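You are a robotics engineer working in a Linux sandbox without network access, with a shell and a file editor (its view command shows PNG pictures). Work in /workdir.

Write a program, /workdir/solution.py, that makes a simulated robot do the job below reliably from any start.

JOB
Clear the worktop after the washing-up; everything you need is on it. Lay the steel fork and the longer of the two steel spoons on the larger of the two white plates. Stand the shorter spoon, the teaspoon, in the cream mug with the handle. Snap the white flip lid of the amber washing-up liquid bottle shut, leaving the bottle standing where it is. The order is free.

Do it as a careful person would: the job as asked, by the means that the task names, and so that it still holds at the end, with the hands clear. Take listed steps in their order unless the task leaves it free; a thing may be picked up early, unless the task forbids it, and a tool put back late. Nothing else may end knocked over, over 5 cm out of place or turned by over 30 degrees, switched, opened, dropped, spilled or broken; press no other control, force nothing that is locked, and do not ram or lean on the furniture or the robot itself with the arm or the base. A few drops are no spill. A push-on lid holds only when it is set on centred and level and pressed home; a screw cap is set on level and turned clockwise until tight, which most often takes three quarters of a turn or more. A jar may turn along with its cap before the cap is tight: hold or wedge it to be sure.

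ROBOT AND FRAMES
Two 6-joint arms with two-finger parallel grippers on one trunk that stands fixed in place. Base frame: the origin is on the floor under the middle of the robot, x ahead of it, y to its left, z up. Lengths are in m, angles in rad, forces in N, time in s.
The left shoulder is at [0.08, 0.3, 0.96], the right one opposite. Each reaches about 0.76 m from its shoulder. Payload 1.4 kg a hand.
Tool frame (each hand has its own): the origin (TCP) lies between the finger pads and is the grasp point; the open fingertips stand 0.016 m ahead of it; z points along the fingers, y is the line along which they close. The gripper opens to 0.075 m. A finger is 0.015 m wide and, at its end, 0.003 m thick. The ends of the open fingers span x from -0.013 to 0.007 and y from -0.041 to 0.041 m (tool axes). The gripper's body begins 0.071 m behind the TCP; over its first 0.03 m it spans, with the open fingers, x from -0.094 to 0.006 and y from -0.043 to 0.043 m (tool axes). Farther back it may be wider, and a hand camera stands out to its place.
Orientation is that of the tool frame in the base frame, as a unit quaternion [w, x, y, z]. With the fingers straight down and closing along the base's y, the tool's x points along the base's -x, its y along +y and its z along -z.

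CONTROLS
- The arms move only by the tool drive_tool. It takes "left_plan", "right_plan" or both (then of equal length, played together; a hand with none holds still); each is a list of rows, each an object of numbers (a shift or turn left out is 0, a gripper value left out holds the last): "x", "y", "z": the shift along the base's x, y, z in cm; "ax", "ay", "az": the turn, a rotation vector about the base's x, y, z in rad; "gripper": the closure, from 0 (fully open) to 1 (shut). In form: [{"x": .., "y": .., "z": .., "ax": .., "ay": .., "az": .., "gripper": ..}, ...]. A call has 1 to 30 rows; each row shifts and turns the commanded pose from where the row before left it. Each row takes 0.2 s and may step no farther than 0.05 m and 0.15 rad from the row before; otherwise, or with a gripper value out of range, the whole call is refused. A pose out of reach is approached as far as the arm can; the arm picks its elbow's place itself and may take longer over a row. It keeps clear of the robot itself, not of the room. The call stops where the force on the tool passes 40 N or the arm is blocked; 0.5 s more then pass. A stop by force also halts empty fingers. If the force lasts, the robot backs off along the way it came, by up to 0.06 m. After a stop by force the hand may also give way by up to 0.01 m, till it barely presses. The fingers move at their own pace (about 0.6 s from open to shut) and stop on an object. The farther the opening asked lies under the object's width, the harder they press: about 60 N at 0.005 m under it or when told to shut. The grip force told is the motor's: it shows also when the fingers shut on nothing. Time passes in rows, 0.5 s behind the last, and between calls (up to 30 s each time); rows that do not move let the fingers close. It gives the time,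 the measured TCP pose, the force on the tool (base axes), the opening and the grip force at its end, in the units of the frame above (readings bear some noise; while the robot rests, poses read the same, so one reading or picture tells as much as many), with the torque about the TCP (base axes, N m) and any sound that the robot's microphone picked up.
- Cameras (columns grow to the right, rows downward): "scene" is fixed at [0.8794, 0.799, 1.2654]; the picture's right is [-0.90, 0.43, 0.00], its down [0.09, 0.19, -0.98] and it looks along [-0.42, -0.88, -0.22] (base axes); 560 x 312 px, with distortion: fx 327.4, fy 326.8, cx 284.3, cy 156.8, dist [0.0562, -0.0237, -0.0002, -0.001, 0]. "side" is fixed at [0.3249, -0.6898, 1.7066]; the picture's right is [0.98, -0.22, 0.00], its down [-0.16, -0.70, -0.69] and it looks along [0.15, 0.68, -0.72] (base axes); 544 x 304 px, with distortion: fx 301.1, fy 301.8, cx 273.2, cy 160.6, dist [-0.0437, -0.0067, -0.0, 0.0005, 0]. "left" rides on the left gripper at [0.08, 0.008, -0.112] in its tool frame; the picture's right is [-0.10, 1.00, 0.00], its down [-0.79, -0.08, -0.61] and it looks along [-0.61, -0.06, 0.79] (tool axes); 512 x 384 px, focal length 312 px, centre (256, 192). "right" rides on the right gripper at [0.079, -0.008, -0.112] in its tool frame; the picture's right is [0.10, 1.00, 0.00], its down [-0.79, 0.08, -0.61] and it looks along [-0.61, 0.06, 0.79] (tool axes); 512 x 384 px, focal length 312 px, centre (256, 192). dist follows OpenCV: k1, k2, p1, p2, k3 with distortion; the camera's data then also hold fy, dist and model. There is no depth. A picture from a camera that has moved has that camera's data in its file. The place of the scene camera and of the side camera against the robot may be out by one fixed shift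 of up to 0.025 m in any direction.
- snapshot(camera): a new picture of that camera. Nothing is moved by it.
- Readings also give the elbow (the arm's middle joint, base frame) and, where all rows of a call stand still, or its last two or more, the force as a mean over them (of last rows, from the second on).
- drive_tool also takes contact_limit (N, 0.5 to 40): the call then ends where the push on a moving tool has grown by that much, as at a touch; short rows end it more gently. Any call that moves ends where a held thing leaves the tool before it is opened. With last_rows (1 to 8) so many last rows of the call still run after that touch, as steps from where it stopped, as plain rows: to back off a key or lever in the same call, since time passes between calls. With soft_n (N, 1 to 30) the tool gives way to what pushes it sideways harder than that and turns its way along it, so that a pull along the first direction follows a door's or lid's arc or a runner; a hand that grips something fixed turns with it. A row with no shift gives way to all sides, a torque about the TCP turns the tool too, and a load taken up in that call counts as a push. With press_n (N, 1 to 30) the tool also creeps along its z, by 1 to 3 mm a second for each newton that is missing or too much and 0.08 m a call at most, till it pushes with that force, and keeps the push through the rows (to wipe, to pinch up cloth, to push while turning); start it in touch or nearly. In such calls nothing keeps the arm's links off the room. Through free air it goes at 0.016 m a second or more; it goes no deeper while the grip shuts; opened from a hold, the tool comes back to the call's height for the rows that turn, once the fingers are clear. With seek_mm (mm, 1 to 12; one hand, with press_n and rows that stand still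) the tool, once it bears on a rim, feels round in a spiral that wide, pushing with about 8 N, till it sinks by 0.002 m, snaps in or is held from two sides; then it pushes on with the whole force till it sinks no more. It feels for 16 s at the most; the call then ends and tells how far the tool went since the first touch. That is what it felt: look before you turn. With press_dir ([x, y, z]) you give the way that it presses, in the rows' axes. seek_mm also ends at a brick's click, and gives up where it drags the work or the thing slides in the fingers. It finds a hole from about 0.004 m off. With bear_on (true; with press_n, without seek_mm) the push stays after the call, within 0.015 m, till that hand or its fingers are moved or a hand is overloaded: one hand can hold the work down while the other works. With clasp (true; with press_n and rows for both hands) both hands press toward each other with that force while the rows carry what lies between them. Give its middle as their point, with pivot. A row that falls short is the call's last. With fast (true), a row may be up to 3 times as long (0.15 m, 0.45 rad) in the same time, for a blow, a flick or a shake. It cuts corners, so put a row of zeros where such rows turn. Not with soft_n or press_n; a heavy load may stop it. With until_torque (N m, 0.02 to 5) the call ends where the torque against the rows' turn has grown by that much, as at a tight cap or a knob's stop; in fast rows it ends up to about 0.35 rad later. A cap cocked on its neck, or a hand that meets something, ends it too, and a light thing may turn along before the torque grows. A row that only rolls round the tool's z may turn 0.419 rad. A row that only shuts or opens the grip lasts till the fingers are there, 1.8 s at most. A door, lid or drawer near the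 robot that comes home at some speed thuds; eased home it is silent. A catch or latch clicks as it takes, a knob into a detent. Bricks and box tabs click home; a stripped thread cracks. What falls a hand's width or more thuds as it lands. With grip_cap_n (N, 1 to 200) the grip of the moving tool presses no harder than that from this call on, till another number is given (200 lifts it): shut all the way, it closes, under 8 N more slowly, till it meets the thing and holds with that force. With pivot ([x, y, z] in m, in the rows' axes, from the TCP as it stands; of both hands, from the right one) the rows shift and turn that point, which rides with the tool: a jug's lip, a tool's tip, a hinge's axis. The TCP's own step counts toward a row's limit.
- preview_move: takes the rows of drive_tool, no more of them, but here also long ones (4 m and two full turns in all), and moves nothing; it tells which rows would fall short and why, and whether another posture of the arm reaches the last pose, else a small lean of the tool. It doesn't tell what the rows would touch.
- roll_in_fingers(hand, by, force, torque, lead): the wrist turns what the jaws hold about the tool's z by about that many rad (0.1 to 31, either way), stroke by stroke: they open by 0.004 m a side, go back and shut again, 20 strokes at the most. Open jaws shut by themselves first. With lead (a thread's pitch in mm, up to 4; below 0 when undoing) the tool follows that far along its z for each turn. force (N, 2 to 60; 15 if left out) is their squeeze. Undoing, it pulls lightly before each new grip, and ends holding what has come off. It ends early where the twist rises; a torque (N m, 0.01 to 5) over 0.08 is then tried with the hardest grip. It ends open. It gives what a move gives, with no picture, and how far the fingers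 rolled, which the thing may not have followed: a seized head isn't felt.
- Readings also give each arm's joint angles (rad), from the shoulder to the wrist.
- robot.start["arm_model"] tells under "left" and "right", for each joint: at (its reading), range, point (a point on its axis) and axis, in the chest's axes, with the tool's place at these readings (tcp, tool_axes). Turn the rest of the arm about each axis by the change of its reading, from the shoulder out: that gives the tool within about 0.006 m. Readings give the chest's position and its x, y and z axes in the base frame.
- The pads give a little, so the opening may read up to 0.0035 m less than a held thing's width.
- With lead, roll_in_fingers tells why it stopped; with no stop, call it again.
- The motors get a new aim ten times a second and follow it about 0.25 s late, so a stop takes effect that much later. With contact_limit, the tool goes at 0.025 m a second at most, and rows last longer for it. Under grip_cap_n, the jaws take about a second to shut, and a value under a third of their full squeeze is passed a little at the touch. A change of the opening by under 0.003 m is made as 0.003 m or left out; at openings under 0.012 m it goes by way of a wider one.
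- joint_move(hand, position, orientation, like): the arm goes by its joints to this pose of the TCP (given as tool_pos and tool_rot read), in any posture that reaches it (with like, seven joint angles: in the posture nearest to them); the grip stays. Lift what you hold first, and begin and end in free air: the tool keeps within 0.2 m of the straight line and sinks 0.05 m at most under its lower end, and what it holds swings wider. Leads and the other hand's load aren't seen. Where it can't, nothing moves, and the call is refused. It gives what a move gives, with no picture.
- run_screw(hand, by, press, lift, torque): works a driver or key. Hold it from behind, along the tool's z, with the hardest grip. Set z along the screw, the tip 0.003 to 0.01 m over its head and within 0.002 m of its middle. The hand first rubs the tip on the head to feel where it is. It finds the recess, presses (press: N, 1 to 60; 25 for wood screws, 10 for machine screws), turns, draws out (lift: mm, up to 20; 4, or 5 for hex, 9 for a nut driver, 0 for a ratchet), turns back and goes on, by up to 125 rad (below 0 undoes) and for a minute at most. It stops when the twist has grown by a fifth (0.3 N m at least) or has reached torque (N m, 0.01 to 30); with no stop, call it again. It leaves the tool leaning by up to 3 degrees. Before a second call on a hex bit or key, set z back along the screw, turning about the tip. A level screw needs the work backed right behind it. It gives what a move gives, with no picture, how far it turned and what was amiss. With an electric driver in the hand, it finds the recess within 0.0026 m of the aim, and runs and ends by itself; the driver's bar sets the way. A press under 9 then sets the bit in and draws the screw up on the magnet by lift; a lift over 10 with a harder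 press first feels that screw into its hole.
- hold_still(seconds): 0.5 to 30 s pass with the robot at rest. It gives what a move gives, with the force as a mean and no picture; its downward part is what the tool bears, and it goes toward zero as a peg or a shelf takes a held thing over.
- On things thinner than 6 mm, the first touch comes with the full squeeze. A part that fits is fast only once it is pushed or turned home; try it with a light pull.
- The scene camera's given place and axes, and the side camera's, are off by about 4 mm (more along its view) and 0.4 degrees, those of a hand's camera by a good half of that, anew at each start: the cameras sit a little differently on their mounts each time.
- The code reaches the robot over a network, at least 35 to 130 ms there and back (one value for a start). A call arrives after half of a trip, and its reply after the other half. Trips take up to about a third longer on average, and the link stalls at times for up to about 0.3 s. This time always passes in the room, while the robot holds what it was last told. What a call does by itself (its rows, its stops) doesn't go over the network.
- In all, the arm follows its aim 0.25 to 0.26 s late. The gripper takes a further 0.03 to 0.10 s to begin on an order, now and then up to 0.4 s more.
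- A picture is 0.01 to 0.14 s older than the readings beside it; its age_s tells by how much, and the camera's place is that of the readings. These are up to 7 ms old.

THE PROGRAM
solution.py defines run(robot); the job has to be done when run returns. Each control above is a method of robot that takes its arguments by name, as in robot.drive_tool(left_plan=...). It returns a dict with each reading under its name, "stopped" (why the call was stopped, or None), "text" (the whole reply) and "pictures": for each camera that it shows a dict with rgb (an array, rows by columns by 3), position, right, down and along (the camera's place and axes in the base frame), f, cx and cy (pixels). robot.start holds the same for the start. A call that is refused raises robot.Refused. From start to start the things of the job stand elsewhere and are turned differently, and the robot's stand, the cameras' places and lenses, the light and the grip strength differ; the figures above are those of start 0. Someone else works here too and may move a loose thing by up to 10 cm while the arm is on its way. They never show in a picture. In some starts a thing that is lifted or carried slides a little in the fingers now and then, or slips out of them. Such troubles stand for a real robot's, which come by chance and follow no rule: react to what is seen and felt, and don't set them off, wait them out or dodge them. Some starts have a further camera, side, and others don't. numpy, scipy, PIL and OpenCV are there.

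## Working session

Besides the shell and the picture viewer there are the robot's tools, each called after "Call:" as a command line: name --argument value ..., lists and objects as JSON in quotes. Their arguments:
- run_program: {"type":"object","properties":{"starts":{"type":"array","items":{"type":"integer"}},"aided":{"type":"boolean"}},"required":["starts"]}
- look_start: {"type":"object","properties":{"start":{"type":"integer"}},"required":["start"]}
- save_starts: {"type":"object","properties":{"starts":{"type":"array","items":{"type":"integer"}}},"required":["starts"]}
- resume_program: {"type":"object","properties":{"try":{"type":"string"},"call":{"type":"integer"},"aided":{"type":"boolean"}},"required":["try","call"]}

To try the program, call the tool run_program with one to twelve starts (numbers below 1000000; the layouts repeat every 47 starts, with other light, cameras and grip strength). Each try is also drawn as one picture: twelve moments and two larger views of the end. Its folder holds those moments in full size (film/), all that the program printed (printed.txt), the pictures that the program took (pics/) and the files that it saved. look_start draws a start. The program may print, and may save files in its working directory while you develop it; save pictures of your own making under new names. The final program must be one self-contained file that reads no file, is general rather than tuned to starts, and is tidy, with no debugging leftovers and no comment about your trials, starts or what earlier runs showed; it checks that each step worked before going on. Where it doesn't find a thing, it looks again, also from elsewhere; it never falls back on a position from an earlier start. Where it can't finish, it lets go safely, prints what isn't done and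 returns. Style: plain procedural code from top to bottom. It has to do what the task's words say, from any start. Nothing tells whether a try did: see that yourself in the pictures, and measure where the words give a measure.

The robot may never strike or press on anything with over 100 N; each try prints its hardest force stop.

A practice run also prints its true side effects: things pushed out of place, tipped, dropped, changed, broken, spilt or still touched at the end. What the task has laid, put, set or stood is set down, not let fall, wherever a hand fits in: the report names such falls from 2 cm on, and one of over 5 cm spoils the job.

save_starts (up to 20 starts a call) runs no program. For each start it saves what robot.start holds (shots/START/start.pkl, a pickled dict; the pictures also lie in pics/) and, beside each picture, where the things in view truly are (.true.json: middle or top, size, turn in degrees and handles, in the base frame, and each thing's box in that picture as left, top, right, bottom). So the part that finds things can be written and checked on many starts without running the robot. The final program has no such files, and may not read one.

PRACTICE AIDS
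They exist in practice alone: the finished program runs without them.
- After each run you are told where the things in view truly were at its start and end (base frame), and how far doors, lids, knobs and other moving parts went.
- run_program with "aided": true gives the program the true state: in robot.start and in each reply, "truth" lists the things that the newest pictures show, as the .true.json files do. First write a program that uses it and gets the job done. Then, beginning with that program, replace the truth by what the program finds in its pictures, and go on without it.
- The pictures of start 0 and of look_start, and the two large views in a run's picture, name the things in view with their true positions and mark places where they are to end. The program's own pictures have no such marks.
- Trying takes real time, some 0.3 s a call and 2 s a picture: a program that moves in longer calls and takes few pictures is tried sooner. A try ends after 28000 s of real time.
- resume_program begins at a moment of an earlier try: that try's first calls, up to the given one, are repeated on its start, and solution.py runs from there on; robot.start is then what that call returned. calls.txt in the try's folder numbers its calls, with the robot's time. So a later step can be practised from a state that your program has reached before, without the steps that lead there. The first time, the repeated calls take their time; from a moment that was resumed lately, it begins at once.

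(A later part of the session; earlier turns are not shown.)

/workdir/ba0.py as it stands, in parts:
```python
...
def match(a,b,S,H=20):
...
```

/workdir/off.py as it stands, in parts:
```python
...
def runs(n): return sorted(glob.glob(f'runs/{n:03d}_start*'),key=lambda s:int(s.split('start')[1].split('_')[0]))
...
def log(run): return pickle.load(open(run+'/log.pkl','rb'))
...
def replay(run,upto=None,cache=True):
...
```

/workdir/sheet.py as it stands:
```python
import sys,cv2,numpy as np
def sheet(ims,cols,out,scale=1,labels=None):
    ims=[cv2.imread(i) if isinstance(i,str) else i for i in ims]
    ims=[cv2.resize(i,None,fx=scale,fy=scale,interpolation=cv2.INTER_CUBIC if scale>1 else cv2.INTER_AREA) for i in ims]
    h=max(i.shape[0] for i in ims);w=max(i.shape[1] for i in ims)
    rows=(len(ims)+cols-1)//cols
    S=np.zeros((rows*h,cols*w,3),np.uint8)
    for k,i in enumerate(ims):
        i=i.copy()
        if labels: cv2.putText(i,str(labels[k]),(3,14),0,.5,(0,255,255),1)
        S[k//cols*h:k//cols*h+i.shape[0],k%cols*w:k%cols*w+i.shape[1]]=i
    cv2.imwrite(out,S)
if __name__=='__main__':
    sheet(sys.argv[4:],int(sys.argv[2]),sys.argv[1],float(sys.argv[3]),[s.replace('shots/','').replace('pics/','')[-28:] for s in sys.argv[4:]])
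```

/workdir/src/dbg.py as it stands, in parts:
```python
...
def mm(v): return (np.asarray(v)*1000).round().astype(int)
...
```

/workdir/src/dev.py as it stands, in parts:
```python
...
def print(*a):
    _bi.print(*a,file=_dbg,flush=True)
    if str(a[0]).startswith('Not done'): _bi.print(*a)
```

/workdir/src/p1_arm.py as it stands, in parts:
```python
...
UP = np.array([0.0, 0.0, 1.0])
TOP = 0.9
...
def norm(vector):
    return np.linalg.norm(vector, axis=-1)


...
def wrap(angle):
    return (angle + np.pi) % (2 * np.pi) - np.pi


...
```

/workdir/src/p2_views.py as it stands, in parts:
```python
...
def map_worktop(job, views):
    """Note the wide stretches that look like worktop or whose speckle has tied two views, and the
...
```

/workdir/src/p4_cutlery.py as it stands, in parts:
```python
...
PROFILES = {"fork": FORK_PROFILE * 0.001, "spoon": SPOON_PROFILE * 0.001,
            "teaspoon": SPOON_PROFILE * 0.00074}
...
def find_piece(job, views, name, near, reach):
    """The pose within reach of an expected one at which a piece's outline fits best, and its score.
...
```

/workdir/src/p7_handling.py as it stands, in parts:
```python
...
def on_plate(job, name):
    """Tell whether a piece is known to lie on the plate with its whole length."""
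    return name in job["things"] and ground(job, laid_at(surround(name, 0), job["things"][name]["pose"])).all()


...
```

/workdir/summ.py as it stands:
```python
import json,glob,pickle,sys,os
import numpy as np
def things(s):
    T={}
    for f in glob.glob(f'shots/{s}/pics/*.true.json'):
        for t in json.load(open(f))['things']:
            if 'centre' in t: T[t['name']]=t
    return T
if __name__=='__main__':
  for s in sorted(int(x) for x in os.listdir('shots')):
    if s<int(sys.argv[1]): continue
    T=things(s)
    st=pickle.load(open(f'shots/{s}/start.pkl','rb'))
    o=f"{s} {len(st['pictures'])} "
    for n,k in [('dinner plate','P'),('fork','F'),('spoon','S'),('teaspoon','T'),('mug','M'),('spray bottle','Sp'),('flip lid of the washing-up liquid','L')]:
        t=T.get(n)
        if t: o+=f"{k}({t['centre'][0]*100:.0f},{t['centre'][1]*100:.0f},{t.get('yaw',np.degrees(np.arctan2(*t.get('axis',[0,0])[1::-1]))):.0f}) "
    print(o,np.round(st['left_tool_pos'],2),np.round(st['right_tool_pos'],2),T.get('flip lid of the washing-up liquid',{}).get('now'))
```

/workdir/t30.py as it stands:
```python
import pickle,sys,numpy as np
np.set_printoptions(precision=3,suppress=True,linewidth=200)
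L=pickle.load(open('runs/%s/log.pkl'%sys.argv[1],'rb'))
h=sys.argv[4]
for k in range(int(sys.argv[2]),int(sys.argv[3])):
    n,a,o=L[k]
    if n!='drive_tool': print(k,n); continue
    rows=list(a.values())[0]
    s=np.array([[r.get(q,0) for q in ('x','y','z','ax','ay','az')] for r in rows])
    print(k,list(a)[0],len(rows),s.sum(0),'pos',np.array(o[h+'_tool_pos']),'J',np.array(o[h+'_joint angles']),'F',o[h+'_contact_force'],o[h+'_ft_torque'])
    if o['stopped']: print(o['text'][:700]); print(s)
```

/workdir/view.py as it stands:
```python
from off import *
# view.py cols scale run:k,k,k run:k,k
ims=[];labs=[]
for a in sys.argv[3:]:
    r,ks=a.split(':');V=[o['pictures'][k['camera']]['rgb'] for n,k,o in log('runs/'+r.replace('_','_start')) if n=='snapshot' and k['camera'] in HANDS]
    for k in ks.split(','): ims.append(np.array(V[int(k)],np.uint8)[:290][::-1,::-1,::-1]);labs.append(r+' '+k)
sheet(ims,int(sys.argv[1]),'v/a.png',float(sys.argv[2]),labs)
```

```bash
cd /workdir && cat src/p4_cutlery.py src/p9_run.py src/dbg.py src/dev.py; python t30.py 017_start36 120 126 left
```

```text
# ---------------------------------------------------------------- finding the cutlery

# Place along the piece, half width and height over the worktop, in millimetres, handle first.
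SPOON_PROFILE = np.array([
    [-94.5, 3.5, 3], [-88, 6.3, 2.5], [-68, 6, 2], [-40, 5.4, 6], [-15, 4, 10.7], [12, 3, 15],
    [29, 3.7, 15.7], [34, 6, 14.5], [39, 12.5, 13], [47, 17.4, 11.4], [61, 20, 10.8],
    [75, 17.6, 11.3], [87, 12, 12.4], [94.5, 3.5, 13]])
FORK_PROFILE = np.array([
    [-97, 3.5, 3], [-92, 5.8, 2.7], [-72, 5.7, 2.4], [-45, 5, 5.8], [-16, 4, 9], [7, 3, 11.3],
    [16, 3.9, 11.2], [24, 7.5, 10], [35, 11.5, 7.3], [48, 12.5, 3], [60, 12.5, 1.8],
    [70, 12.3, 4.5], [84, 11.8, 12.8], [97, 11.3, 20.5]])
PROFILES = {"fork": FORK_PROFILE * 0.001, "spoon": SPOON_PROFILE * 0.001,
            "teaspoon": SPOON_PROFILE * 0.00074}
# Share of the way from a piece's middle to its tip at which it balances.
BALANCE = 0.33
# How each piece can be rolled at rest: face up, face down, or the fork on either edge.
ROLLS = {"fork": [0, np.pi, -1.73, 1.73], "spoon": [0, np.pi], "teaspoon": [0, np.pi]}


def edges_at(view, pixels, blur):
    """Strength times doubled direction of a picture's edges at some pixels, and whether these are free."""
    if blur not in view["derived"]:
        rows, columns = np.gradient(cv2.GaussianBlur(brightness(view), (0, 0), 0.7))
        free = np.float32(view["free"] == 255)
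        grain = cv2.medianBlur(cv2.convertScaleAbs(np.hypot(rows, columns), alpha=4000), 31) / 4000
        scale = free / (columns**2 + rows**2 + np.float32(np.clip(0.006 + 2.5 * grain, 0, 0.05)) ** 2)
        field = np.dstack([(rows**2 - columns**2) * scale, -2 * rows * columns * scale, free])
        view["derived"][blur] = np.int16(10000 * cv2.GaussianBlur(field, (0, 0), blur))
    return np.float32(sample(view["derived"][blur], pixels)) / 10000


def edge_support(views, strokes, blur):
    """How well the pictures show an edge along each stroke, from -1 to 1; 0 where none sees it."""
    total, weight = 0, 0.05
    for view in views:
        ends = project(view, strokes)
        x, y = np.moveaxis(ends[..., 1, :] - ends[..., 0, :], -1, 0)
        field = edges_at(view, 0.5 * (ends[..., 0, :] + ends[..., 1, :]), blur)
        total += (x * x - y * y) * field[..., 0] + 2 * x * y * field[..., 1]
        weight += (x * x + y * y) * field[..., 2]
    return total / weight


def outline(profile):
    """Short strokes along both sides of a piece of cutlery, those of the handle first."""
    along = np.r_[np.linspace(profile[0, 0], profile[6, 0], 15)[:-1],
                  np.interp(np.linspace(6, 13, 15), np.arange(14), profile[:, 0])]
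    side = np.column_stack([np.interp(along, profile[:, 0], column) for column in profile.T])
    sides = np.stack([side, side * [1, -1, 1]], 1)
    return np.stack([sides[:-1], sides[1:]], 2).reshape(-1, 2, 3)


def ground(job, points):
    """How high the plate stands over the worktop under each point."""
    if "plate" not in job["things"]:
        return np.zeros(points.shape[:-1])
    out = norm(points[..., :2] - job["things"]["plate"]["pose"][:2])
    return np.interp(out, [0.07, 0.092, PLATE_RADIUS], [0.006, 0.0185, PLATE_RIM], right=0)


def borne(job, points):
    """Tell whether each point is over the worktop or the plate."""
    return on_worktop(job, points, -0.05) | (ground(job, points) > 0)


def resting(job, name, poses):
    """The poses with the lift and slope at which a piece rests there on the worktop or the plate.
    An end that reaches no farther than the plate's rim lies under it."""
    profile, slopes, poses = PROFILES[name], np.float32(np.arange(-20, 21) * 0.015), poses * [1, 1, 1, 0, 0, 1]
    rolls = np.array(ROLLS[name])
    side = rolls[np.abs(poses[:, 5:] - rolls).argmin(-1)]
    rocking = np.where(side == 0, 0.32, 0.1)
    poses[:, 5] = np.clip(poses[:, 5], side - rocking, side + rocking)
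    underside = np.maximum(profile[:, 2] - 0.6 * profile[:, 1], 0)
    hull = laid_at(np.stack([profile, profile * [1, -1, 1], profile * [1, 0, 0] + underside[:, None] * UP]), poses)
    heights = ground(job, hull)
    heights[(ground(job, poses) == 0) & ((heights == 0) | (heights > 0.0185)).all((1, 2))] = 0
    needs = np.float32(heights + TOP - hull[..., 2]).max(1)
    lifts = (needs[:, None] - slopes[:, None] * np.float32(profile[:, 0])).max(-1)
    lowest = np.argmin(lifts + slopes * BALANCE * profile[-1, 0], axis=-1)
    poses[:, 3], poses[:, 4] = lifts[np.arange(len(poses)), lowest], slopes[lowest]
    return poses


def piece_scores(job, views, name, poses, blur):
    """How well both the handle and the head of a piece show at each pose."""
    support = edge_support(views, laid_at(outline(PROFILES[name]), resting(job, name, poses)), blur)
    both = support.reshape(len(poses), 2, -1).mean(-1)
    return 0.5 * (both.min(-1) + both.mean(-1))


def surround(name, margin):
    """Points all round a piece of cutlery."""
    side = PROFILES[name] + [0, margin, 0]
    side[[0, -1]] += [[-margin, -margin, 0], [margin, -margin, 0]]
    return np.vstack([side, side * [1, -1, 1]])


def openness(job, views, points):
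    """How surely each point lies over the plate's well or the bare worktop."""
    heights = ground(job, points)
    return np.maximum(colour_share(views, "bare", points), (heights > 0) & (heights < 0.02))


def apartness(job, views, name, poses):
    """How far a piece at each pose is set off from its ground and from other things: 1 if it lies free.
    It counts less along the plate's rim, and more where its head glitters on the blank plate."""
    spines = laid_at(PROFILES[name] * [1, 0, 1], poses)
    flat = np.column_stack([poses[:, :5], np.pi * np.round(poses[:, 5] / np.pi)])
    around = openness(job, views, laid_at(surround(name, 0.008), flat)).mean(-1)
    apart = np.clip((around - colour_share(views, "bare", spines).mean(-1)) / 0.4, 0, 1)
    lines = np.linspace(spines[:, 0, :2], spines[:, -1, :2], 20, axis=1)
    apart *= borne(job, lines).mean(-1) > 0.3
    heights = ground(job, lines)
    across_well = (heights < 0.0065).mean(-1) > 0.47
    glitter = np.minimum(4 * colour_share(views, "mottled", spines[:, 5:]).mean(-1), 1 + 0.5 * across_well)
    apart *= np.select([(heights > 0.02).mean(-1) > 0.4, heights.all(-1)], [0.6, glitter], 1)
    for other in PROFILES.keys() & job["things"].keys() - {name}:
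        taken = np.linspace(*laid_at(PROFILES[other][[0, -1]] * [1, 0, 1], job["things"][other]["pose"]), 60)
        apart *= (KDTree(taken[:, :2]).query(lines)[0] < 0.009).mean(-1) < 0.35
    return apart


def handle_spots(job, views, near, reach):
    """Places and headings, seen from above, where edges on the ground run one way for a stretch."""
    points = map_points(TOP + 0.006, 0.003)
    points[..., 2] += ground(job, points)
    total, weight = 0, 1.0
    for view in views:
        pixels = project(view, points)
        field = edges_at(view, pixels, 1.5)
        edge = field[..., 0] + 1j * field[..., 1]
        ahead = onto_level(view, pixels + level(np.angle(edge) / 2)[..., :2], points[..., 2:])
        nearness = norm(points - view["place"]) ** -2
        total += nearness * np.abs(edge) * np.exp(2j * heading(ahead - points))
        weight += nearness * field[..., 2]
    fused = ndimage.gaussian_filter(total / weight, 1.5) * (norm(points[..., :2] - near[:2]) < reach)
    fused *= ndimage.uniform_filter(openness(job, views, points) * borne(job, points), 13)
    best = np.argsort(-np.abs(fused), axis=None)[:min(3000, (np.abs(fused) > 0.05).sum() + 1)]
    return points.reshape(-1, 3)[best], np.angle(fused).ravel()[best] / 2


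def refine_piece(job, views, name, poses, blurs=(3.0, 1.5, 0.6)):
    """The best poses near the given ones, and their scores."""
    for blur, step in zip(blurs, (0.003, 0.0015, 0.0007)):
        poses, scores = climb(lambda tried: piece_scores(job, views, name, tried, blur), poses,
                              step * np.array([1, 1, 14, 0, 0, 40]), 6)
    return resting(job, name, poses), scores


def distinct_best(poses, scores, count, spacing):
    """The best of the poses that differ from each other."""
    poses, kept = poses[np.argsort(-scores)], []
    while len(poses) and len(kept) < count:
        kept.append(poses[0].copy())
        turned = np.abs(wrap(poses[:, [2, 5]] - poses[0, [2, 5]])).sum(-1)
        poses = poses[norm(poses[:, :2] - poses[0, :2]) + 0.07 * turned > spacing]
    return np.array(kept)


def running_on(views, name, poses):
    """How clearly edges go on beyond both ends of a piece at each pose, as those of a rim would."""
    beyond = PROFILES[name][-1, 0] + np.linspace([0.01, 0.02], [0.04, 0.05], 4)
    strokes = np.array([[[[end * x, y, 0.004] for x in pair] for pair in beyond for y in (-0.005, 0.005)]
                        for end in (-1, 1)])
    return np.maximum(edge_support(views, laid_at(strokes, poses), 1.5).mean(-1).min(-1) - 0.2, 0)


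def find_piece(job, views, name, near, reach):
    """The pose within reach of an expected one at which a piece's outline fits best, and its score.
    A piece is likelier at the very place, face up, and on the plate just as it was laid there."""
    spots, ways = handle_spots(job, views, near, reach)
    pick, flip, swing, roll = combinations(np.arange(len(spots)), [0, np.pi], [-0.11, 0, 0.11], ROLLS[name])
    facing = ways[pick] + flip + swing
    ahead = PROFILES[name][-1, 0] * np.array([0.4, 0.1, 0.6, -0.1])[pick % 4]
    poses = flat_poses(spots[pick] + ahead[:, None] * level(facing), facing)
    poses[:, 5] = roll
    scores = in_batches(lambda some: piece_scores(job, views, name, some, 2.0)
                        * (0.5 + apartness(job, views, name, some)), poses)
    poses = distinct_best(poses, scores * np.where(roll == 0, 1, 0.8), 240, 0.01)
    poses, scores = climb(lambda tried: piece_scores(job, views, name, tried, 1.0), poses,
                          [0.003, 0.003, 0.04, 0, 0, 0], 3)
    poses = distinct_best(poses, scores * (0.2 + apartness(job, views, name, poses)), 24, 0.015)
    poses, scores = refine_piece(job, views, name, np.vstack([poses, near]), (1.0, 1.0, 0.6))
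    scores = (scores - running_on(views, name, poses)) * apartness(job, views, name, poses)
    same_place = np.exp(-(norm(poses[:, :2] - near[:2]) / 0.05) ** 2)
    as_laid = np.exp(-(wrap(poses[:, 2] - near[2]) / 0.15) ** 2) * (ground(job, poses) > 0)
    scores += 0.1 * same_place * (1 + as_laid) - 0.1 * (np.abs(poses[:, 5]) > 1)
    global DBG; DBG = poses, scores  #DBG
    return poses[scores.argmax()], scores.max()


def find_leaning_handle(views, mug):
    """The top of the spoon handle that best fits leaning on the mug's rim from inside, and its score."""
    middle = np.r_[mug[:2], TOP + MUG_RIM]
    lean, skew, out = combinations(np.radians(np.arange(0, 360, 1.5)), np.radians(np.arange(-45, 46, 15)),
                                   [-0.012, 0, 0.012, 0.024])
    rests = middle + 0.034 * level(lean)
    ways = rests - np.r_[mug[:2], TOP + MUG_FLOOR] + out[:, None] * level(lean + skew)
    spines = rests[:, None] + np.linspace(-0.05, 0.025, 13)[:, None] * (ways / norm(ways)[:, None])[:, None]
    widths = np.linspace(0.0023, 0.0045, 13)[:, None] * level(lean[:, None, None] + [[-np.pi / 2], [np.pi / 2]])
    sides = spines[:, None] + widths
    strokes, total, count = np.stack([sides[:, :, :-1], sides[:, :, 1:]], -2), 0, 8
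    for view in views:
        through = onto_level(view, project(view, strokes[..., 0, :]), middle[2])
        shown = (strokes[..., 0, 2] > middle[2]) | (norm(through - middle) < 0.035)
        total += (shown * edge_support([view], strokes, 0.6)).sum((1, 2))
        count += shown.sum((1, 2))
    return spines[np.argmax(total / count), -1], np.max(total / count)


# ---------------------------------------------------------------- the job

OUTCOMES = {"lid": "lid shut", "fork": "fork on the plate", "spoon": "spoon on the plate",
            "teaspoon": "teaspoon in the mug"}


def begin(robot):
    """Set up what the program knows and draw both hands back and up from the worktop's edge."""
    job = {"robot": robot, "now": robot.start, "views": [], "ties": [], "things": {}, "missed": [],
           "clicked": False, "to do": ["lid", *PROFILES],
           "arms": {hand: describe_arm(robot.start, hand) for hand in HANDS}}
    for hand in HANDS:
        way = parts(tool_now(job, hand))[0] - job["arms"][hand]["points"][0]
        swing = SIDE[hand] * np.degrees(heading(way))
        move_to(job, hand, station(job, hand, swing, 0.2, 0.13, 10), 0.03)
    return job


def check_plate(job):
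    """Look once more at what has been laid on the plate, and list again what is no longer there."""
    for name in ("fork", "spoon"):
        if name not in job["to do"]:
            check_place(job, nearer_hand(job, job["things"][name]["pose"]), name)
            if not on_plate(job, name):
                job["to do"].append(name)


def run(robot):
    job = begin(robot)
    survey(job, {*SOLIDS, *PROFILES})
    for _ in range(3):
        for step in list(job["to do"]):
            done = shut_lid(job) if step == "lid" else put_away(job, step)
            if done:
                job["to do"].remove(step)
        check_plate(job)
        if not job["to do"]:
            break
    for hand in HANDS:
        park(job, hand)
    for step, outcome in OUTCOMES.items():
        print("Not done:" if step in job["to do"] else "Done:", outcome)

np.set_printoptions(suppress=True,linewidth=200,precision=3)
_TN={'plate':'dinner plate','spray':'spray bottle','bottle':'washing-up liquid'};_LN='flip lid of the washing-up liquid'
def _T(job): return getattr(job.get('robot'),'truth',{})
def _n(job): return len(getattr(job.get('robot'),'log',[0]))-1
def mm(v): return (np.asarray(v)*1000).round().astype(int)
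def st(job,hand,tag,tool):
    n=job['now'];t=tool_now(job,hand)
    print(' ',tag,f'c{_n(job)}','tipz',mm(carried(t,FINGERTIP[None])[0,2]-TOP),'err',mm((t-tool)[:3,3]),np.degrees(turn_vector(t[:3,:3]@tool[:3,:3].T)).round(1),'F',np.round(n[hand+'_contact_force']),'w',n[hand+'_width'],n[hand+'_grasp_force'])
def tr(job,name):
    t=_T(job).get(name)
    if t: print('   truth',name,t['centre'],t.get('yaw'),t.get('tilt'),t.get('foot_top_z'))
def inhand(job,hand,name,grasp):
    if _T(job):
        job['robot'].snapshot(camera='scene')
        t=_T(job).get(name);f=tool_now(job,hand)@np.linalg.inv(grasp)
        print('    inhand',mm(carried(np.linalg.inv(f),np.array([t['centre']]))[0]),t.get('tilt'),np.degrees(np.arccos(f[2,2])).round())
def gdesc(g):
    z=g[:3,2];f=g[0,0]>0;return f"{'B' if f else 'H'} t{np.degrees(np.arcsin(z[0]*(-1 if f else 1))):.0f} b{np.degrees(np.arcsin(g[2,1])):.0f} s{g[0,3]*1000:.0f}"
def dbg_note(job,name,pose,score,n):
    t=_T(job).get(_TN.get(name,name));print('note',name,pose.round(3),round(float(score),2),f'v{len(job["views"])-n}+{n}',*(('truth',t['centre'],t.get('yaw'),t.get('tilt')) if t else ()))
def dbg_confirm(job,name,pose,old,seen,score):
    print('  confirm',name,f'v{len(job["views"])-1}',mm(pose-old)[:3],'seen',round(float(seen),2),'score',round(float(score/(seen+1e-6)),2))
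def dbg_lid(job,hand,tag,cap):
    if _T(job): job['robot'].snapshot(camera='scene')
    t=_T(job).get(_LN);tl=tool_now(job,hand);a=true_tool(job,hand,job['arms'][hand]['aim'])
    print('  ',tag,f'c{_n(job)}','pad',mm(carried(tl,PAD[None])[0]-cap),'aim',mm(carried(a,PAD[None])[0]-cap),'pitch',np.degrees(np.arcsin(-tl[2,2])).round(1),'F',np.round(job['now'][hand+'_contact_force']),*((t['now'],mm(t['pivot'])) if t else ()))
def dbg_lidtruth(job):
    t=_T(job).get(_LN)
    if t: d=np.cross(UP,t['axis']);print('   truth lid',np.degrees(heading(d)).round()%360,t['now'],'cap err',mm(job['things']['bottle']['pose'][:2]-(t['pivot']+.016*d/norm(d))[:2]))

import pickle as _pk, time as _tm, traceback as _tb, builtins as _bi
class _Rec:
    def __init__(s, r): s.r=r; s.start=r.start; s.Refused=r.Refused; s.log=[('start',{},dict(r.start))]; s.truth={}; s._t(r.start)
    def _t(s,o):
        for t in o.get('truth',[]):
            if 'centre' in t: s.truth[t['name']]=t
    def __getattr__(s, n):
        def f(**k):
            o=getattr(s.r,n)(**k); s.log.append((n,k,o)); s._t(o)
            if o.get('stopped') or o.get('heard'): print('  !!call',len(s.log)-1,o.get('stopped'),o.get('heard'))
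            return o
        return f
_run=run
def run(robot):
    r=_Rec(robot)
    try: _run(r)
    except Exception: print(_tb.format_exc()); raise
    finally: _pk.dump(r.log,open('log.pkl','wb'))
_dbg=open('dbg.txt','w')
def print(*a):
    _bi.print(*a,file=_dbg,flush=True)
    if str(a[0]).startswith('Not done'): _bi.print(*a)
120 left_plan 2 [0 0 0 0 0 0] pos [0.405 0.4   0.92 ] J [-0.159  0.218  0.     1.833  0.897  2.082  1.292] F [1.5, -1.8, 4.6] [-0.02, 0.16, -0.01]
121 left_plan 7 [-0.211 -0.306  4.938 -0.     0.007 -0.005] pos [0.403 0.399 0.956] J [-0.159  0.209  0.     1.696  1.068  2.079  1.299] F [-3.7, -1.0, -3.6] [0.09, -0.07, 0.03]
122 left_plan 2 [0 0 0 0 0 0] pos [0.403 0.399 0.956] J [-0.157  0.209  0.     1.696  1.07   2.075  1.297] F [-0.5, 0.0, -2.3] [0.06, -0.01, 0.05]
123 snapshot
124 left_plan 22 [  8.919 -30.062   0.456   0.     -0.045  -1.496] pos [0.424 0.238 1.015] J [0.246 0.147 0.    1.55  1.07  1.923 0.775] F [0.8, 0.3, -0.1] [-0.01, 0.01, 0.03]
time_s: 230.4
left_tool_pos: [0.4241, 0.238, 1.0146]
left_tool_rot: [0.244, -0.284, 0.925, 0.06]
left_contact_force: [0.8, 0.3, -0.1]
left_ft_torque: [-0.01, 0.01, 0.03]
left_width: 0.0
left_grasp_force: 40.9
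left_joint angles: [0.246, 0.147, 0.0, 1.55, 1.07, 1.923, 0.775]
left_elbow: [0.1169, 0.2859, 1.221]
right_tool_pos: [0.2225, -0.4158, 1.0485]
right_tool_rot: [0.166, 0.301, 0.937, -0.058]
right_contact_force: [0.4, 0.0, -0.7]
right_ft_torque: [-0.01, 0.0, 0.0]
right_width: 0.0
right_grasp_force: 40.2
right_joint angles: [-0.613, -0.387, 0.0, 1.855, 1.321, 1.583, 0.007]
right_elbow: [-0.005, -0.2542, 1.2049]
left joints allow a turn about the tool's z of: [2.967, -1.222]
chest position:
[[ 0.148 -0.717  0.306 -0.003  0.002 -0.039]
 [ 0.243 -1.432  0.614 -0.006  0.004 -0.078]
 [ 0.174 -1.425  0.614 -0.005  0.004 -0.078]
 [ 0.106 -1.416  0.615 -0.004  0.004 -0.078]
 [ 0.04  -1.403  0.615 -0.003  0.003 -0.078]
 [-0.024 -1.388  0.615 -0.002  0.003 -0.078]
 [-0.086 -1.37   0.614 -0.001  0.002 -0.078]
 [-0.146 -1.349  0.614 -0.     0.002 -0.078]
 [-0.204 -1.326  0.613  0.001  0.001 -0.078]
 [-0.259 -1.3    0.612  0.001  0.001 -0.078]
 [ 0.649 -1.376 -0.024  0.    -0.002 -0.076]
 [ 1.196 -1.477 -0.453  0.    -0.004 -0.074]
 [ 1.122 -1.525 -0.482  0.001 -0.005 -0.073]
 [ 1.047 -1.568 -0.51   0.001 -0.005 -0.073]
 [ 0.971 -1.608 -0.537  0.002 -0.006 -0.072]
 [ 0.894 -1.644 -0.562  0.002 -0.007 -0.072]
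 [ 0.816 -1.676 -0.586  0.003 -0.008 -0.071]
 [ 0.737 -1.704 -0.609  0.003 -0.009 -0.07 ]
 [ 0.658 -1.728 -0.63   0.003 -0.01  -0.07 ]
 [ 0.441 -1.31  -0.486  0.003 -0.008 -0.052]
 [ 0.269 -0.879 -0.33   0.002 -0.006 -0.035]
 [ 0.127 -0.441 -0.167  0.001 -0.003 -0.017]]
125 snapshot
```

```bash
cd /workdir && ls runs/017_start36 runs/017_start36/film; cat runs/017_start36/printed.txt | tail -20; python view.py 3 1.0 017_36:27,28,29,30,31,32; grep -n "def on_worktop" -A14 src/p2_views.py src/p3_solids.py; grep -n "def map_worktop" -A25 src/p*.py
```

```text
runs/017_start36:
calls.txt
dbg.txt
film
film.png
log.pkl
pics
printed.txt
solution.py

runs/017_start36/film:
00_0s.png
01_25s.png
02_70s.png
03_97s.png
04_112s.png
05_124s.png
06_151s.png
07_181s.png
08_222s.png
09_258s.png
10_287s.png
11_330s.png
src/p2_views.py:223:def on_worktop(job, points, margin):
src/p2_views.py-224-    """Tell whether each point is over the worktop and by a margin behind its front edge."""
src/p2_views.py-225-    cells = (points[..., :2] - MAP_CORNER) / 0.005
src/p2_views.py-226-    return (sample(job["worktop"], cells[..., ::-1]) > 0.5) & (points[..., 0] > job["front"] + margin)
src/p2_views.py:208:def map_worktop(job, views):
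src/p2_views.py-209-    """Note the wide stretches that look like worktop or whose speckle has tied two views, and the
src/p2_views.py-210-    foremost of such ties, which lie along the front edge."""
src/p2_views.py-211-    spots = [[9.0, 9.0, TOP]]
src/p2_views.py-212-    for a, b, pixels, others in job["ties"]:
src/p2_views.py-213-        sound = norm(tie_equations(job["views"][a], job["views"][b], pixels, others)[0]) < 3
src/p2_views.py-214-        spots.extend(onto_level(job["views"][a], pixels[sound], TOP))
src/p2_views.py-215-    points = map_points(TOP, 0.005)
src/p2_views.py-216-    bare = (KDTree(spots).query(points)[0] < 0.02) | (colour_share(views, "bare", points) > 0.4)
src/p2_views.py-217-    bare = ndimage.binary_closing(ndimage.binary_opening(bare, iterations=2), iterations=5)
src/p2_views.py-218-    stretches = ndimage.label(bare)[0]
src/p2_views.py-219-    job["worktop"] = np.float32(bare & (np.bincount(stretches.ravel())[stretches] > 1500))
src/p2_views.py-220-    job["front"] = np.percentile(np.array(spots)[:, 0], 1)
src/p2_views.py-221-
src/p2_views.py-222-
src/p2_views.py-223-def on_worktop(job, points, margin):
src/p2_views.py-224-    """Tell whether each point is over the worktop and by a margin behind its front edge."""
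src/p2_views.py-225-    cells = (points[..., :2] - MAP_CORNER) / 0.005
src/p2_views.py-226-    return (sample(job["worktop"], cells[..., ::-1]) > 0.5) & (points[..., 0] > job["front"] + margin)
```

```bash
cd /workdir && export OMP_NUM_THREADS=1 OPENBLAS_NUM_THREADS=1 && python view.py 3 1.0 017_36:27,28,29,30,31,32; ls -la v/a.png; cat view.py; cat t35.py; cat off.py
```

```text
-rw-r--r-- 1 agent agent 1555821 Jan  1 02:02 v/a.png
from off import *
# view.py cols scale run:k,k,k run:k,k
ims=[];labs=[]
for a in sys.argv[3:]:
    r,ks=a.split(':');V=[o['pictures'][k['camera']]['rgb'] for n,k,o in log('runs/'+r.replace('_','_start')) if n=='snapshot' and k['camera'] in HANDS]
    for k in ks.split(','): ims.append(np.array(V[int(k)],np.uint8)[:290][::-1,::-1,::-1]);labs.append(r+' '+k)
sheet(ims,int(sys.argv[1]),'v/a.png',float(sys.argv[2]),labs)
# re-do all find_again piece searches of runs with the current code
from off import *
import re
def one(run):
    job=replay(run,int(os.environ.get('UPTO',70)));V=job['views'];job['things']={};map_worktop(job,V[:12]);o=run[5:].replace('start','')+':'
    for l in open(run+'/dbg.txt'):
        m=re.match(r'note (\w+) \[(.*?)\] ([-\d.]+) v(\d+)\+(\d+)(?: truth (\[.*?\]) (\S+) (\S+))?',l)
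        if not m: continue
        n,p,s,a,c=m[1],np.array(m[2].split(),float),float(m[3]),int(m[4]),int(m[5])
        if a+c>len(V): break
        if n in PROFILES and c==3 and m[6]:
            t=np.array(eval(m[6]));job['things'].pop(n,None)
            q,r=find_piece(job,V[a:a+c],n,np.r_[t[:2]+.005,np.radians(float(m[7])+3),0,0,0],.22);e=norm(q[:2]-t[:2]);d=abs(np.degrees(wrap(q[2]-np.radians(float(m[7])))));rl=abs(abs(np.degrees(q[5]))-float(m[8]))
            o+=f" {n[0]}{'P' if t[2]>.916 else ''}{'' if float(m[8])<30 else 'R'+m[8]} {'BAD' if e>.012 or d>8 or rl>40 else ''}{mm(e)}({mm(norm(p[:2]-t[:2]))}) {r:.2f}({s:.2f}){f' d{d:.0f} r{rl:.0f}' if d>8 or rl>40 else ''} |"
        if s>.38 or n not in PROFILES: job['things'][n]={'pose':p}
    return o
if __name__=='__main__':
  from multiprocessing import Pool
  R=sum((runs(int(a)) if a.isdigit() else ['runs/'+a.replace('_','_start')] for a in sys.argv[1:]),[])
  for o in Pool(2).imap(one,R): print(o,flush=True)
import pickle,glob,os,sys,cv2,time,numpy as np
from sheet import sheet
from summ import things
np.set_printoptions(suppress=True,linewidth=200,precision=3)
for _f in sorted(glob.glob('/workdir/src/p*.py'))+['/workdir/src/dbg.py']: exec(compile(open(_f).read(),_f,'exec'))
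def runs(n): return sorted(glob.glob(f'runs/{n:03d}_start*'),key=lambda s:int(s.split('start')[1].split('_')[0]))
def truth(run): return things(int(run.split('start')[1].split('_')[0])%47)
def log(run): return pickle.load(open(run+'/log.pkl','rb'))
class Fake:
    def snapshot(s,camera): return s.o
def replay(run,upto=None,cache=True):
    f=f'{run}/job{upto}.pkl'
    if cache and os.path.exists(f): return pickle.load(open(f,'rb'))
    L=log(run);r=Fake();r.start=L[0][2]
    job={"robot": r, "now": r.start, "views": [], "ties": [], "things":{}, "arms": {h: describe_arm(r.start, h) for h in HANDS}}
    for i,(n,k,o) in enumerate(L):
        if n=='snapshot':
            if k['camera'] in HANDS:
                r.o=o;look(job,k['camera'])['call']=i
                if upto and len(job['views'])>=upto: break
        elif 'left_tool_pos' in o: job['now']={a:b for a,b in o.items() if a!='pictures'}
    job['robot']=None
    for v in job['views']: del v['speckle'];v['derived']={}
    if cache: pickle.dump(job,open(f,'wb'))
    return job
```

View /workdir/v/a.png

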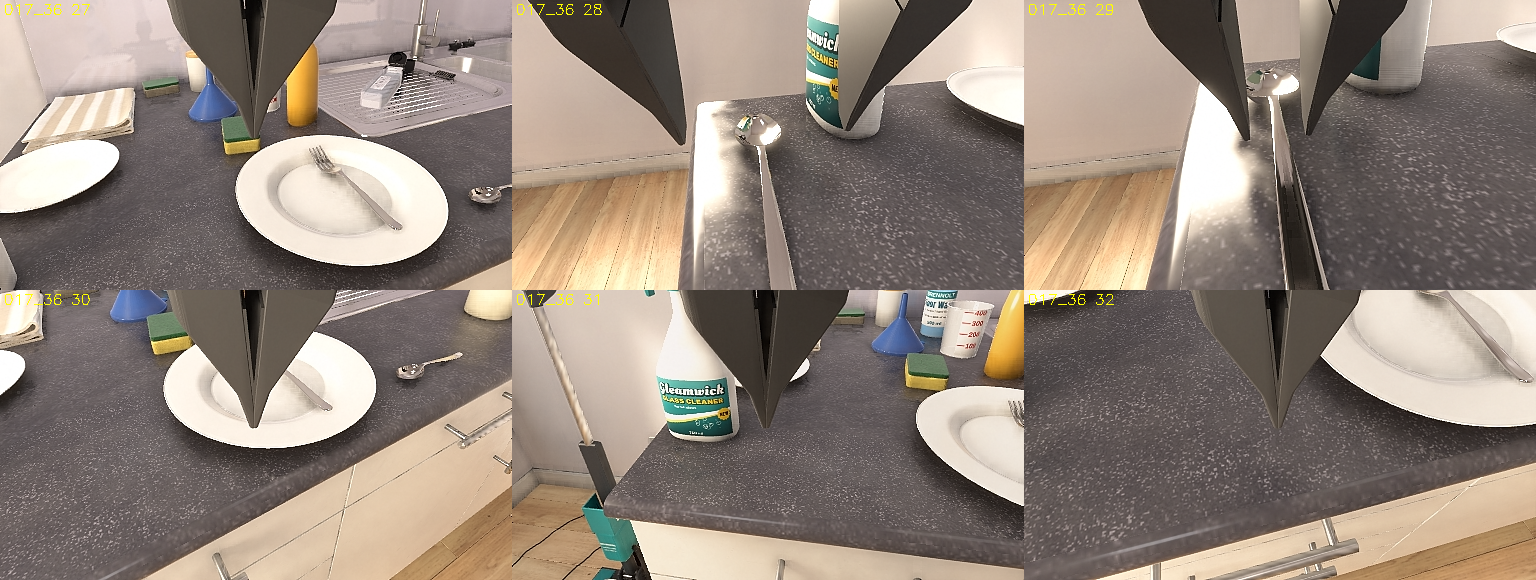

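View /workdir/runs/017_start36/film.png

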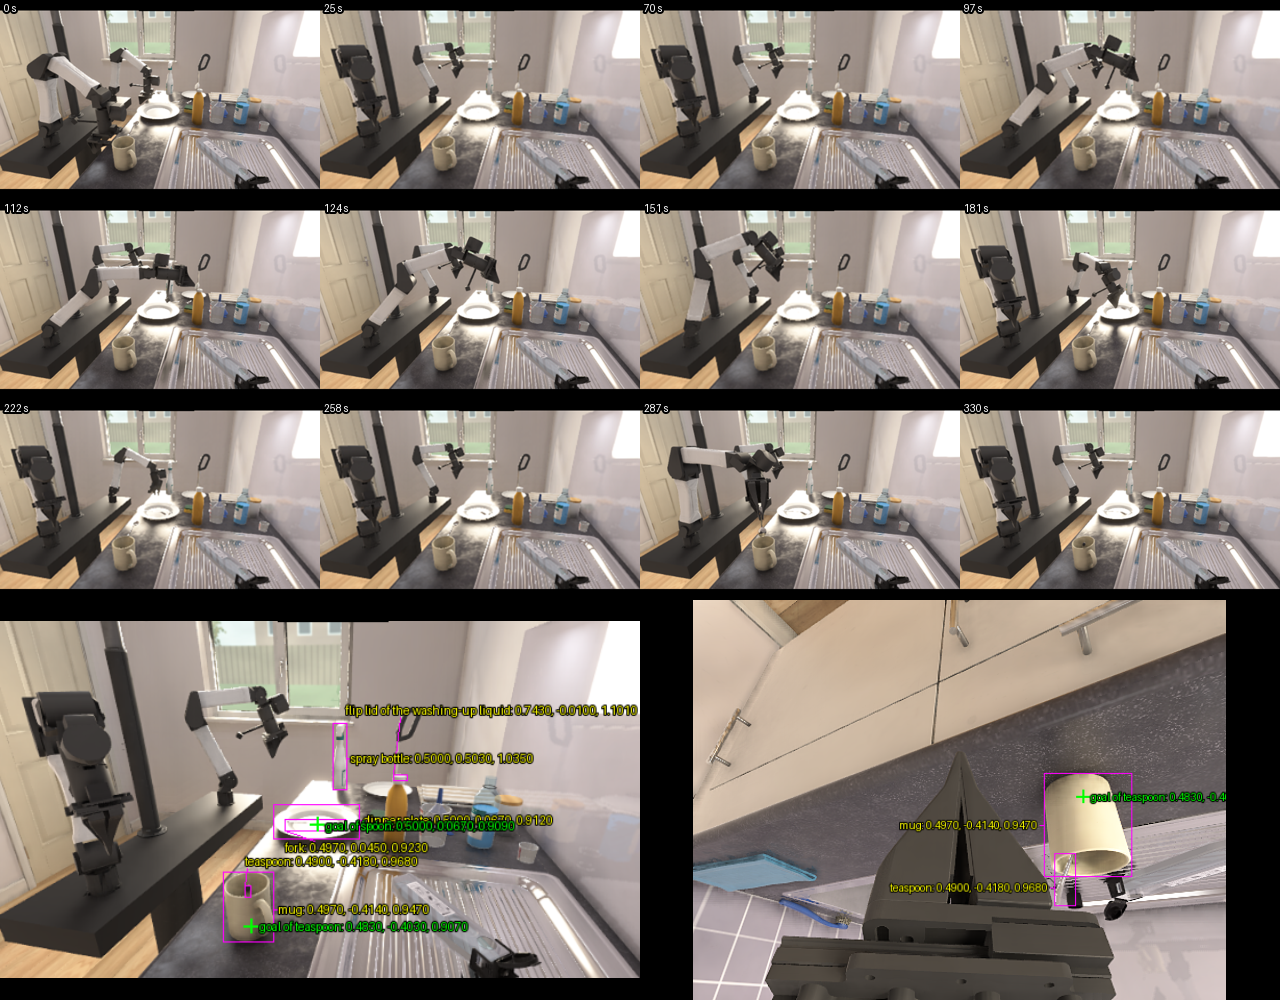

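```bash
cd /workdir && export OMP_NUM_THREADS=1 OPENBLAS_NUM_THREADS=1 && cat > t37.py <<'E'
# slips: where the piece left the fingers and where it came to rest
from off import *
for n in range(11,18):
  for run in runs(n):
    if not os.path.exists(run+'/log.pkl'): continue
    txt=open(run+'/dbg.txt').read() if os.path.exists(run+'/dbg.txt') else open(run+'/printed.txt').read()
    if 'left the tool' not in txt: continue
    L=log(run)
    for i,(nm,k,o) in enumerate(L):
        if 'left the tool' in str(o.get('stopped')):
            hand='left' if 'left_plan' in k else 'right';p=np.array(o[hand+'_tool_pos']);p0=[np.array(q[2][hand+'_tool_pos']) for q in L[:i] if hand+'_tool_pos' in q[2]][-1]
            def tr_(upto):
                T={}
                for q in L[:upto]:
                    for t in q[2].get('truth',[]):
                        if t['name'] in PROFILES and 'centre' in t: T[t['name']]=t
                return T
            a,b=tr_(i),tr_(i+9)
            if not a: continue
            name=min(a,key=lambda s:norm(np.array(a[s]['centre'])-p0))
            print(run[5:],name,o['stopped'][11:18],'of',len(k[hand+'_plan']),'from',mm(p0-TOP*UP),'stop',mm(p-TOP*UP),'rest',mm(np.array(b[name]['centre'])-TOP*UP),b[name].get('tilt'),'moved',mm(norm((b[name]['centre']-p)[:2])))
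    del L
E
python t37.py
python - <<'E'
import re,glob,numpy as np
P=[];W=[]
for f in sorted(glob.glob('/workdir/runs/01[67]_*/dbg.txt')):
    for l in open(f):
        m=re.match(r'note (fork|spoon|teaspoon) \[(.*?)\] ([-\d.]+) v(\d+)\+(\d+) truth (\[.*?\])',l)
        if m and int(m[5])<6:
            t=eval(m[6]);(P if t[2]>.916 else W).append((float(m[3]),m[1][0]+f[14:26].replace('_start','_').strip('/d')))
print(sorted(P));print(sorted(W))
E
```

```text
011_start4 spoon row 6 ( of 7 from [539 340  22] stop [536 338  62] rest [534 334   9] 17 moved 5
013_start0 fork row 6 ( of 16 from [568 328  56] stop [568 229  75] rest [587 282  11] 0 moved 56
013_start10 teaspoon row 7 ( of 8 from [ 496 -156   18] stop [ 496 -155   54] rest [ 508 -166    7] 5 moved 16
014_start13 fork row 10  of 10 from [637 387  26] stop [628 383  65] rest [632 317   2] 175 moved 67
014_start13 spoon row 8 ( of 8 from [381 288  15] stop [379 287  52] rest [412 336   9] 0 moved 59
015_start20 fork row 6 ( of 8 from [588 153  21] stop [585 153  63] rest [577 147  11] 0 moved 10
016_start25 fork row 8 ( of 8 from [454 464  19] stop [453 461  56] rest [454 464  11] 0 moved 3
016_start26 spoon row 7 ( of 8 from [498 227  18] stop [498 226  56] rest [506 229   9] 17 moved 8
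017_start31 fork row 8 ( of 8 from [553 215  20] stop [553 216  65] rest [552 215  11] 0 moved 1
017_start34 spoon row 7 ( of 8 from [432 438  17] stop [433 437  50] rest [433 431   9] 17 moved 6
017_start36 spoon row 13  of 22 from [403 399  56] stop [424 238 115] rest [ 217  143 -863] 19 moved 228
[(0.53, 's016_6'), (0.58, 's016_6'), (0.6, 's016_26'), (0.64, 's016_29'), (0.65, 'f017_32'), (0.65, 's016_29'), (0.66, 's016_24'), (0.68, 'f016_24'), (0.69, 'f016_26'), (0.69, 's017_32'), (0.7, 's016_28'), (0.73, 's016_25'), (0.73, 's016_30'), (0.74, 'f016_26'), (0.74, 'f016_29'), (0.74, 'f016_29'), (0.76, 'f017_24'), (0.76, 's017_32'), (0.76, 's017_34'), (0.77, 's016_26'), (0.78, 'f016_25'), (0.78, 's017_24'), (0.79, 'f017_6'), (0.79, 's017_34'), (0.82, 'f017_31'), (0.82, 's017_35'), (0.85, 's017_6'), (0.87, 'f016_30'), (0.87, 'f017_32'), (0.88, 'f016_28'), (0.88, 'f017_33'), (0.88, 's016_11'), (0.88, 's017_33'), (0.9, 's016_11'), (0.92, 'f017_35'), (0.93, 's017_24'), (0.94, 'f017_31'), (0.94, 's017_31'), (0.95, 'f017_34'), (0.95, 's017_31'), (0.97, 'f017_36'), (0.97, 's017_6'), (0.98, 's016_6')]
[(0.2, 'f016_6'), (0.21, 'f016_6'), (0.22, 'f016_6'), (0.22, 'f016_6'), (0.23, 'f016_6'), (0.23, 'f016_6'), (0.25, 'f016_6'), (0.26, 'f016_6'), (0.27, 'f016_6'), (0.28, 'f016_6'), (0.29, 'f016_6'), (0.31, 's017_36'), (0.33, 'f016_6'), (0.34, 's017_36'), (0.36, 'f016_6'), (0.39, 'f016_6'), (0.41, 's017_36'), (0.42, 'f016_6'), (0.43, 'f016_6'), (0.45, 'f016_6'), (0.46, 'f016_6'), (0.46, 's017_36'), (0.47, 'f016_6'), (0.48, 'f016_6'), (0.48, 'f016_6'), (0.48, 'f016_6'), (0.5, 'f016_6'), (0.5, 'f016_6'), (0.51, 'f016_6'), (0.51, 'f016_6'), (0.52, 'f016_26'), (0.52, 'f016_6'), (0.53, 'f016_6'), (0.7, 'f017_31'), (0.7, 't017_6'), (0.72, 'f017_6'), (0.74, 't016_6'), (0.74, 't017_24'), (0.75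, 'f016_6'), (0.77, 's017_6'), (0.8, 't016_11'), (0.8, 't016_28'), (0.8, 't017_35'), (0.81, 'f017_31'), (0.81, 't017_24'), (0.82, 'f016_11'), (0.83, 'f017_34'), (0.84, 't016_28'), (0.85, 'f017_31'), (0.87, 's017_34'), (0.87, 't017_32'), (0.91, 't016_11'), (0.93, 'f016_11'), (0.93, 'f016_11'), (0.93, 'f016_11'), (0.93, 'f016_11'), (0.93, 's016_26'), (0.94, 'f016_11'), (0.94, 'f016_11'), (0.94, 'f016_11'), (0.94, 'f016_11'), (0.94, 'f016_11'), (0.95, 'f016_11'), (0.95, 'f016_11'), (0.95, 'f016_11'), (0.95, 'f016_11'), (0.95, 'f016_11'), (0.95, 'f016_25'), (0.96, 'f016_11'), (0.96, 'f016_11')]
```

```bash
cd /workdir && sed -n 140,226p src/p2_views.py
```

```text
            view["error"] = error
            place_camera(job, view)
    weights = (prior @ errors).reshape(-1, 6)
    for hand, arm in job["arms"].items():
        own = [k for k, view in enumerate(views) if view["hand"] == hand]
        if own:
            arm["postures"], arm["weights"] = np.array([views[k]["joints"] for k in own]), weights[own]
            arm["faults"] = sum(weights[k] @ views[k]["modes"] for k in own)


def tones(view):
    return np.log(cv2.GaussianBlur(view["rgb"].astype(np.float32), (0, 0), 1) + 10)


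def worktop_tone(job, view):
    """The worktop's colour as a view's camera has seen it so far."""
    bare, known = map_points(TOP, 0.025)[view["patches"]], job["arms"][view["hand"]].setdefault("tones", [])
    if len(bare):
        known.append(np.median(sample(tones(view), project(view, bare)), axis=0))
    return np.median(known or [[4.5] * 3], axis=0)


def colour_map(view, colour):
    """The mask of one of the colours that things are known by, judged against the worktop's colour,
    or a tint in which a step of 255 sets a thing off from its background."""
    if colour not in view["derived"]:
        red, light, blue = np.moveaxis(tones(view) - view["tone"], -1, 0)
        red, yellow = red - light, light - blue
        masks = {"bare": (light < 0.3) & (np.abs(red) < 0.08) & (np.abs(yellow) < 0.12),
                 "white": light > 0.55,
                 "mottled": ndimage.morphological_gradient(light, 5) > 0.2,
                 "cream": (light > -0.2) & (np.abs(red - 0.03) < 0.08) & (np.abs(yellow - 0.26) < 0.14),
                 "amber": (red > 0.11) & (yellow > 0.35),
                 "teal": (red < -0.2) & (np.abs(yellow) < 0.2)}
        view["derived"].update({name: np.uint8(mask) * view["free"] for name, mask in masks.items()},
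                               lighter=np.int16(255 * light / 0.35), yellower=np.int16(255 * yellow / 0.12))
    return view["derived"][colour]


def look(job, hand):
    """Take a picture with a hand's camera and work out from where it was truly taken."""
    picture, arm = job["robot"].snapshot(camera=hand)["pictures"][hand], job["arms"][hand]
    axes = picture_axes(picture) @ arm["camera_axes"].T
    read = (picture["position"] - axes @ arm["camera"], axes)
    joints, rgb = inverse(arm, *read)[0], np.array(picture["rgb"][:FREE_ROWS], np.uint8)
    view = {"hand": hand, "rgb": rgb, "read": read, "joints": joints, "f": float(picture["f"]),
            "centre": np.float32([picture["cx"] - 0.5, picture["cy"] - 0.5]),
            "modes": error_modes(arm, joints), "error": pose_error(job, hand, joints)}
    for each in [*job["views"], view]:
        each["derived"] = {}
    view["free"] = free_of_fingers(arm, view, job["now"][hand + "_width"])
    place_camera(job, view)
    speckle(view)
    views, tied = job["views"], 0
    overlaps = [(view["patches"] & old["patches"]).sum() for old in views]
    for k in np.argsort(overlaps)[::-1][:8]:
        pixels, others = match_speckle(view, views[k], 28)
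        if len(pixels) >= 4 and tied < 4:
            job["ties"].append((len(views), k, pixels, others))
            tied += 1
    views.append(view)
    adjust(job)
    speckle(view)
    view["tone"] = worktop_tone(job, view)
    view["mapped"] = {key: view[key] for key in ("place", "axes", "centre", "f")}
    return view


def map_worktop(job, views):
    """Note the wide stretches that look like worktop or whose speckle has tied two views, and the
    foremost of such ties, which lie along the front edge."""
    spots = [[9.0, 9.0, TOP]]
    for a, b, pixels, others in job["ties"]:
        sound = norm(tie_equations(job["views"][a], job["views"][b], pixels, others)[0]) < 3
        spots.extend(onto_level(job["views"][a], pixels[sound], TOP))
    points = map_points(TOP, 0.005)
    bare = (KDTree(spots).query(points)[0] < 0.02) | (colour_share(views, "bare", points) > 0.4)
    bare = ndimage.binary_closing(ndimage.binary_opening(bare, iterations=2), iterations=5)
    stretches = ndimage.label(bare)[0]
    job["worktop"] = np.float32(bare & (np.bincount(stretches.ravel())[stretches] > 1500))
    job["front"] = np.percentile(np.array(spots)[:, 0], 1)


def on_worktop(job, points, margin):
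    """Tell whether each point is over the worktop and by a margin behind its front edge."""
    cells = (points[..., :2] - MAP_CORNER) / 0.005
    return (sample(job["worktop"], cells[..., ::-1]) > 0.5) & (points[..., 0] > job["front"] + margin)
```

```bash
cd /workdir && export OMP_NUM_THREADS=1 OPENBLAS_NUM_THREADS=1 && cat > t38.py <<'E'
# false fits: search for the spoon on a plate that holds only the fork
from off import *
import re
def one(run):
    job=replay(run,70);V=job['views'];job['things']={};map_worktop(job,V[:12]);o=run[5:].replace('start','')+':'
    for l in open(run+'/dbg.txt'):
        m=re.match(r'note (\w+) \[(.*?)\] ([-\d.]+) v(\d+)\+(\d+)(?: truth (\[.*?\]) (\S+) (\S+))?',l)
        if not m: continue
        n,p,s,a,c=m[1],np.array(m[2].split(),float),float(m[3]),int(m[4]),int(m[5])
        if a+c>len(V): break
        lost=n=='spoon' and m[6] and eval(m[6])[2]<.5
        if not lost and (s>.38 or n not in PROFILES): job['things'][n]={'pose':p}
        if lost or n=='fork' and c==3 and on_plate(job,'fork') and not on_plate(job,'spoon'):
            real=job['things'].pop('spoon',None);f=job['things']['fork']['pose']
            near=np.r_[2*job['things']['plate']['pose'][:2]-f[:2],f[2],0,0,0]
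            find_piece(job,V[a:a+c],'spoon',near,.22);P,S=DBG
            if real: S=np.where(norm(P[:,:2]-real['pose'][:2])<.09,-1,S);job['things']['spoon']=real
            q=P[S.argmax()];o+=f" {S.max():.2f} off fork {mm(norm(q[:2]-f[:2]))} d{np.degrees(wrap(q[2]-f[2])):.0f} |"
    return o
if __name__=='__main__':
  from multiprocessing import Pool
  R=sum((runs(int(a)) if a.isdigit() else ['runs/'+a.replace('_','_start')] for a in sys.argv[1:]),[])
  for o in Pool(2).imap(one,R): print(o,flush=True)
E
time timeout 560 python t38.py 17 16
```

```text
multiprocessing.pool.RemoteTraceback: 
"""
Traceback (most recent call last):
  File "/workdir/t38.py", line 16, in one
    find_piece(job,V[a:a+c],'spoon',near,.22);P,S=DBG
                                                  ^^^
NameError: name 'DBG' is not defined
"""

The above exception was the direct cause of the following exception:

Traceback (most recent call last):
  File "/workdir/t38.py", line 23, in <module>
    for o in Pool(2).imap(one,R): print(o,flush=True)
             ~~~~~~~~~~~~^^^^^^^
NameError: name 'DBG' is not defined

real	0m13.736s
user	0m26.098s
sys	0m0.472s
```

```bash
cd /workdir && export OMP_NUM_THREADS=1 OPENBLAS_NUM_THREADS=1 && sed -i 's/P,S=DBG/P,S=sys.modules["off"].DBG/' t38.py && time timeout 560 python t38.py 17 16 2>&1 | tail -20
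```

```text
017_6: 0.42 off fork 156 d85 |
017_24: 0.38 off fork 153 d47 |
017_31: 0.34 off fork 19 d0 |
017_32: 0.41 off fork 16 d1 |
017_33: 0.38 off fork 191 d-104 |
017_34: 0.43 off fork 35 d-5 |
017_35: 0.33 off fork 141 d-144 |
017_36: 0.36 off fork 21 d6 | 0.40 off fork 24 d-152 | 0.48 off fork 26 d-2 | 0.49 off fork 22 d-155 | 0.36 off fork 22 d6 |
016_6:
016_11:
016_24: 0.33 off fork 143 d47 |
016_25: 0.38 off fork 25 d-1 |
016_26: 0.42 off fork 138 d31 |
016_28: 0.39 off fork 19 d1 |
016_29: 0.36 off fork 24 d5 |
016_30: 0.30 off fork 17 d1 |
real	1m1.813s
user	1m57.493s
sys	0m0.789s
```

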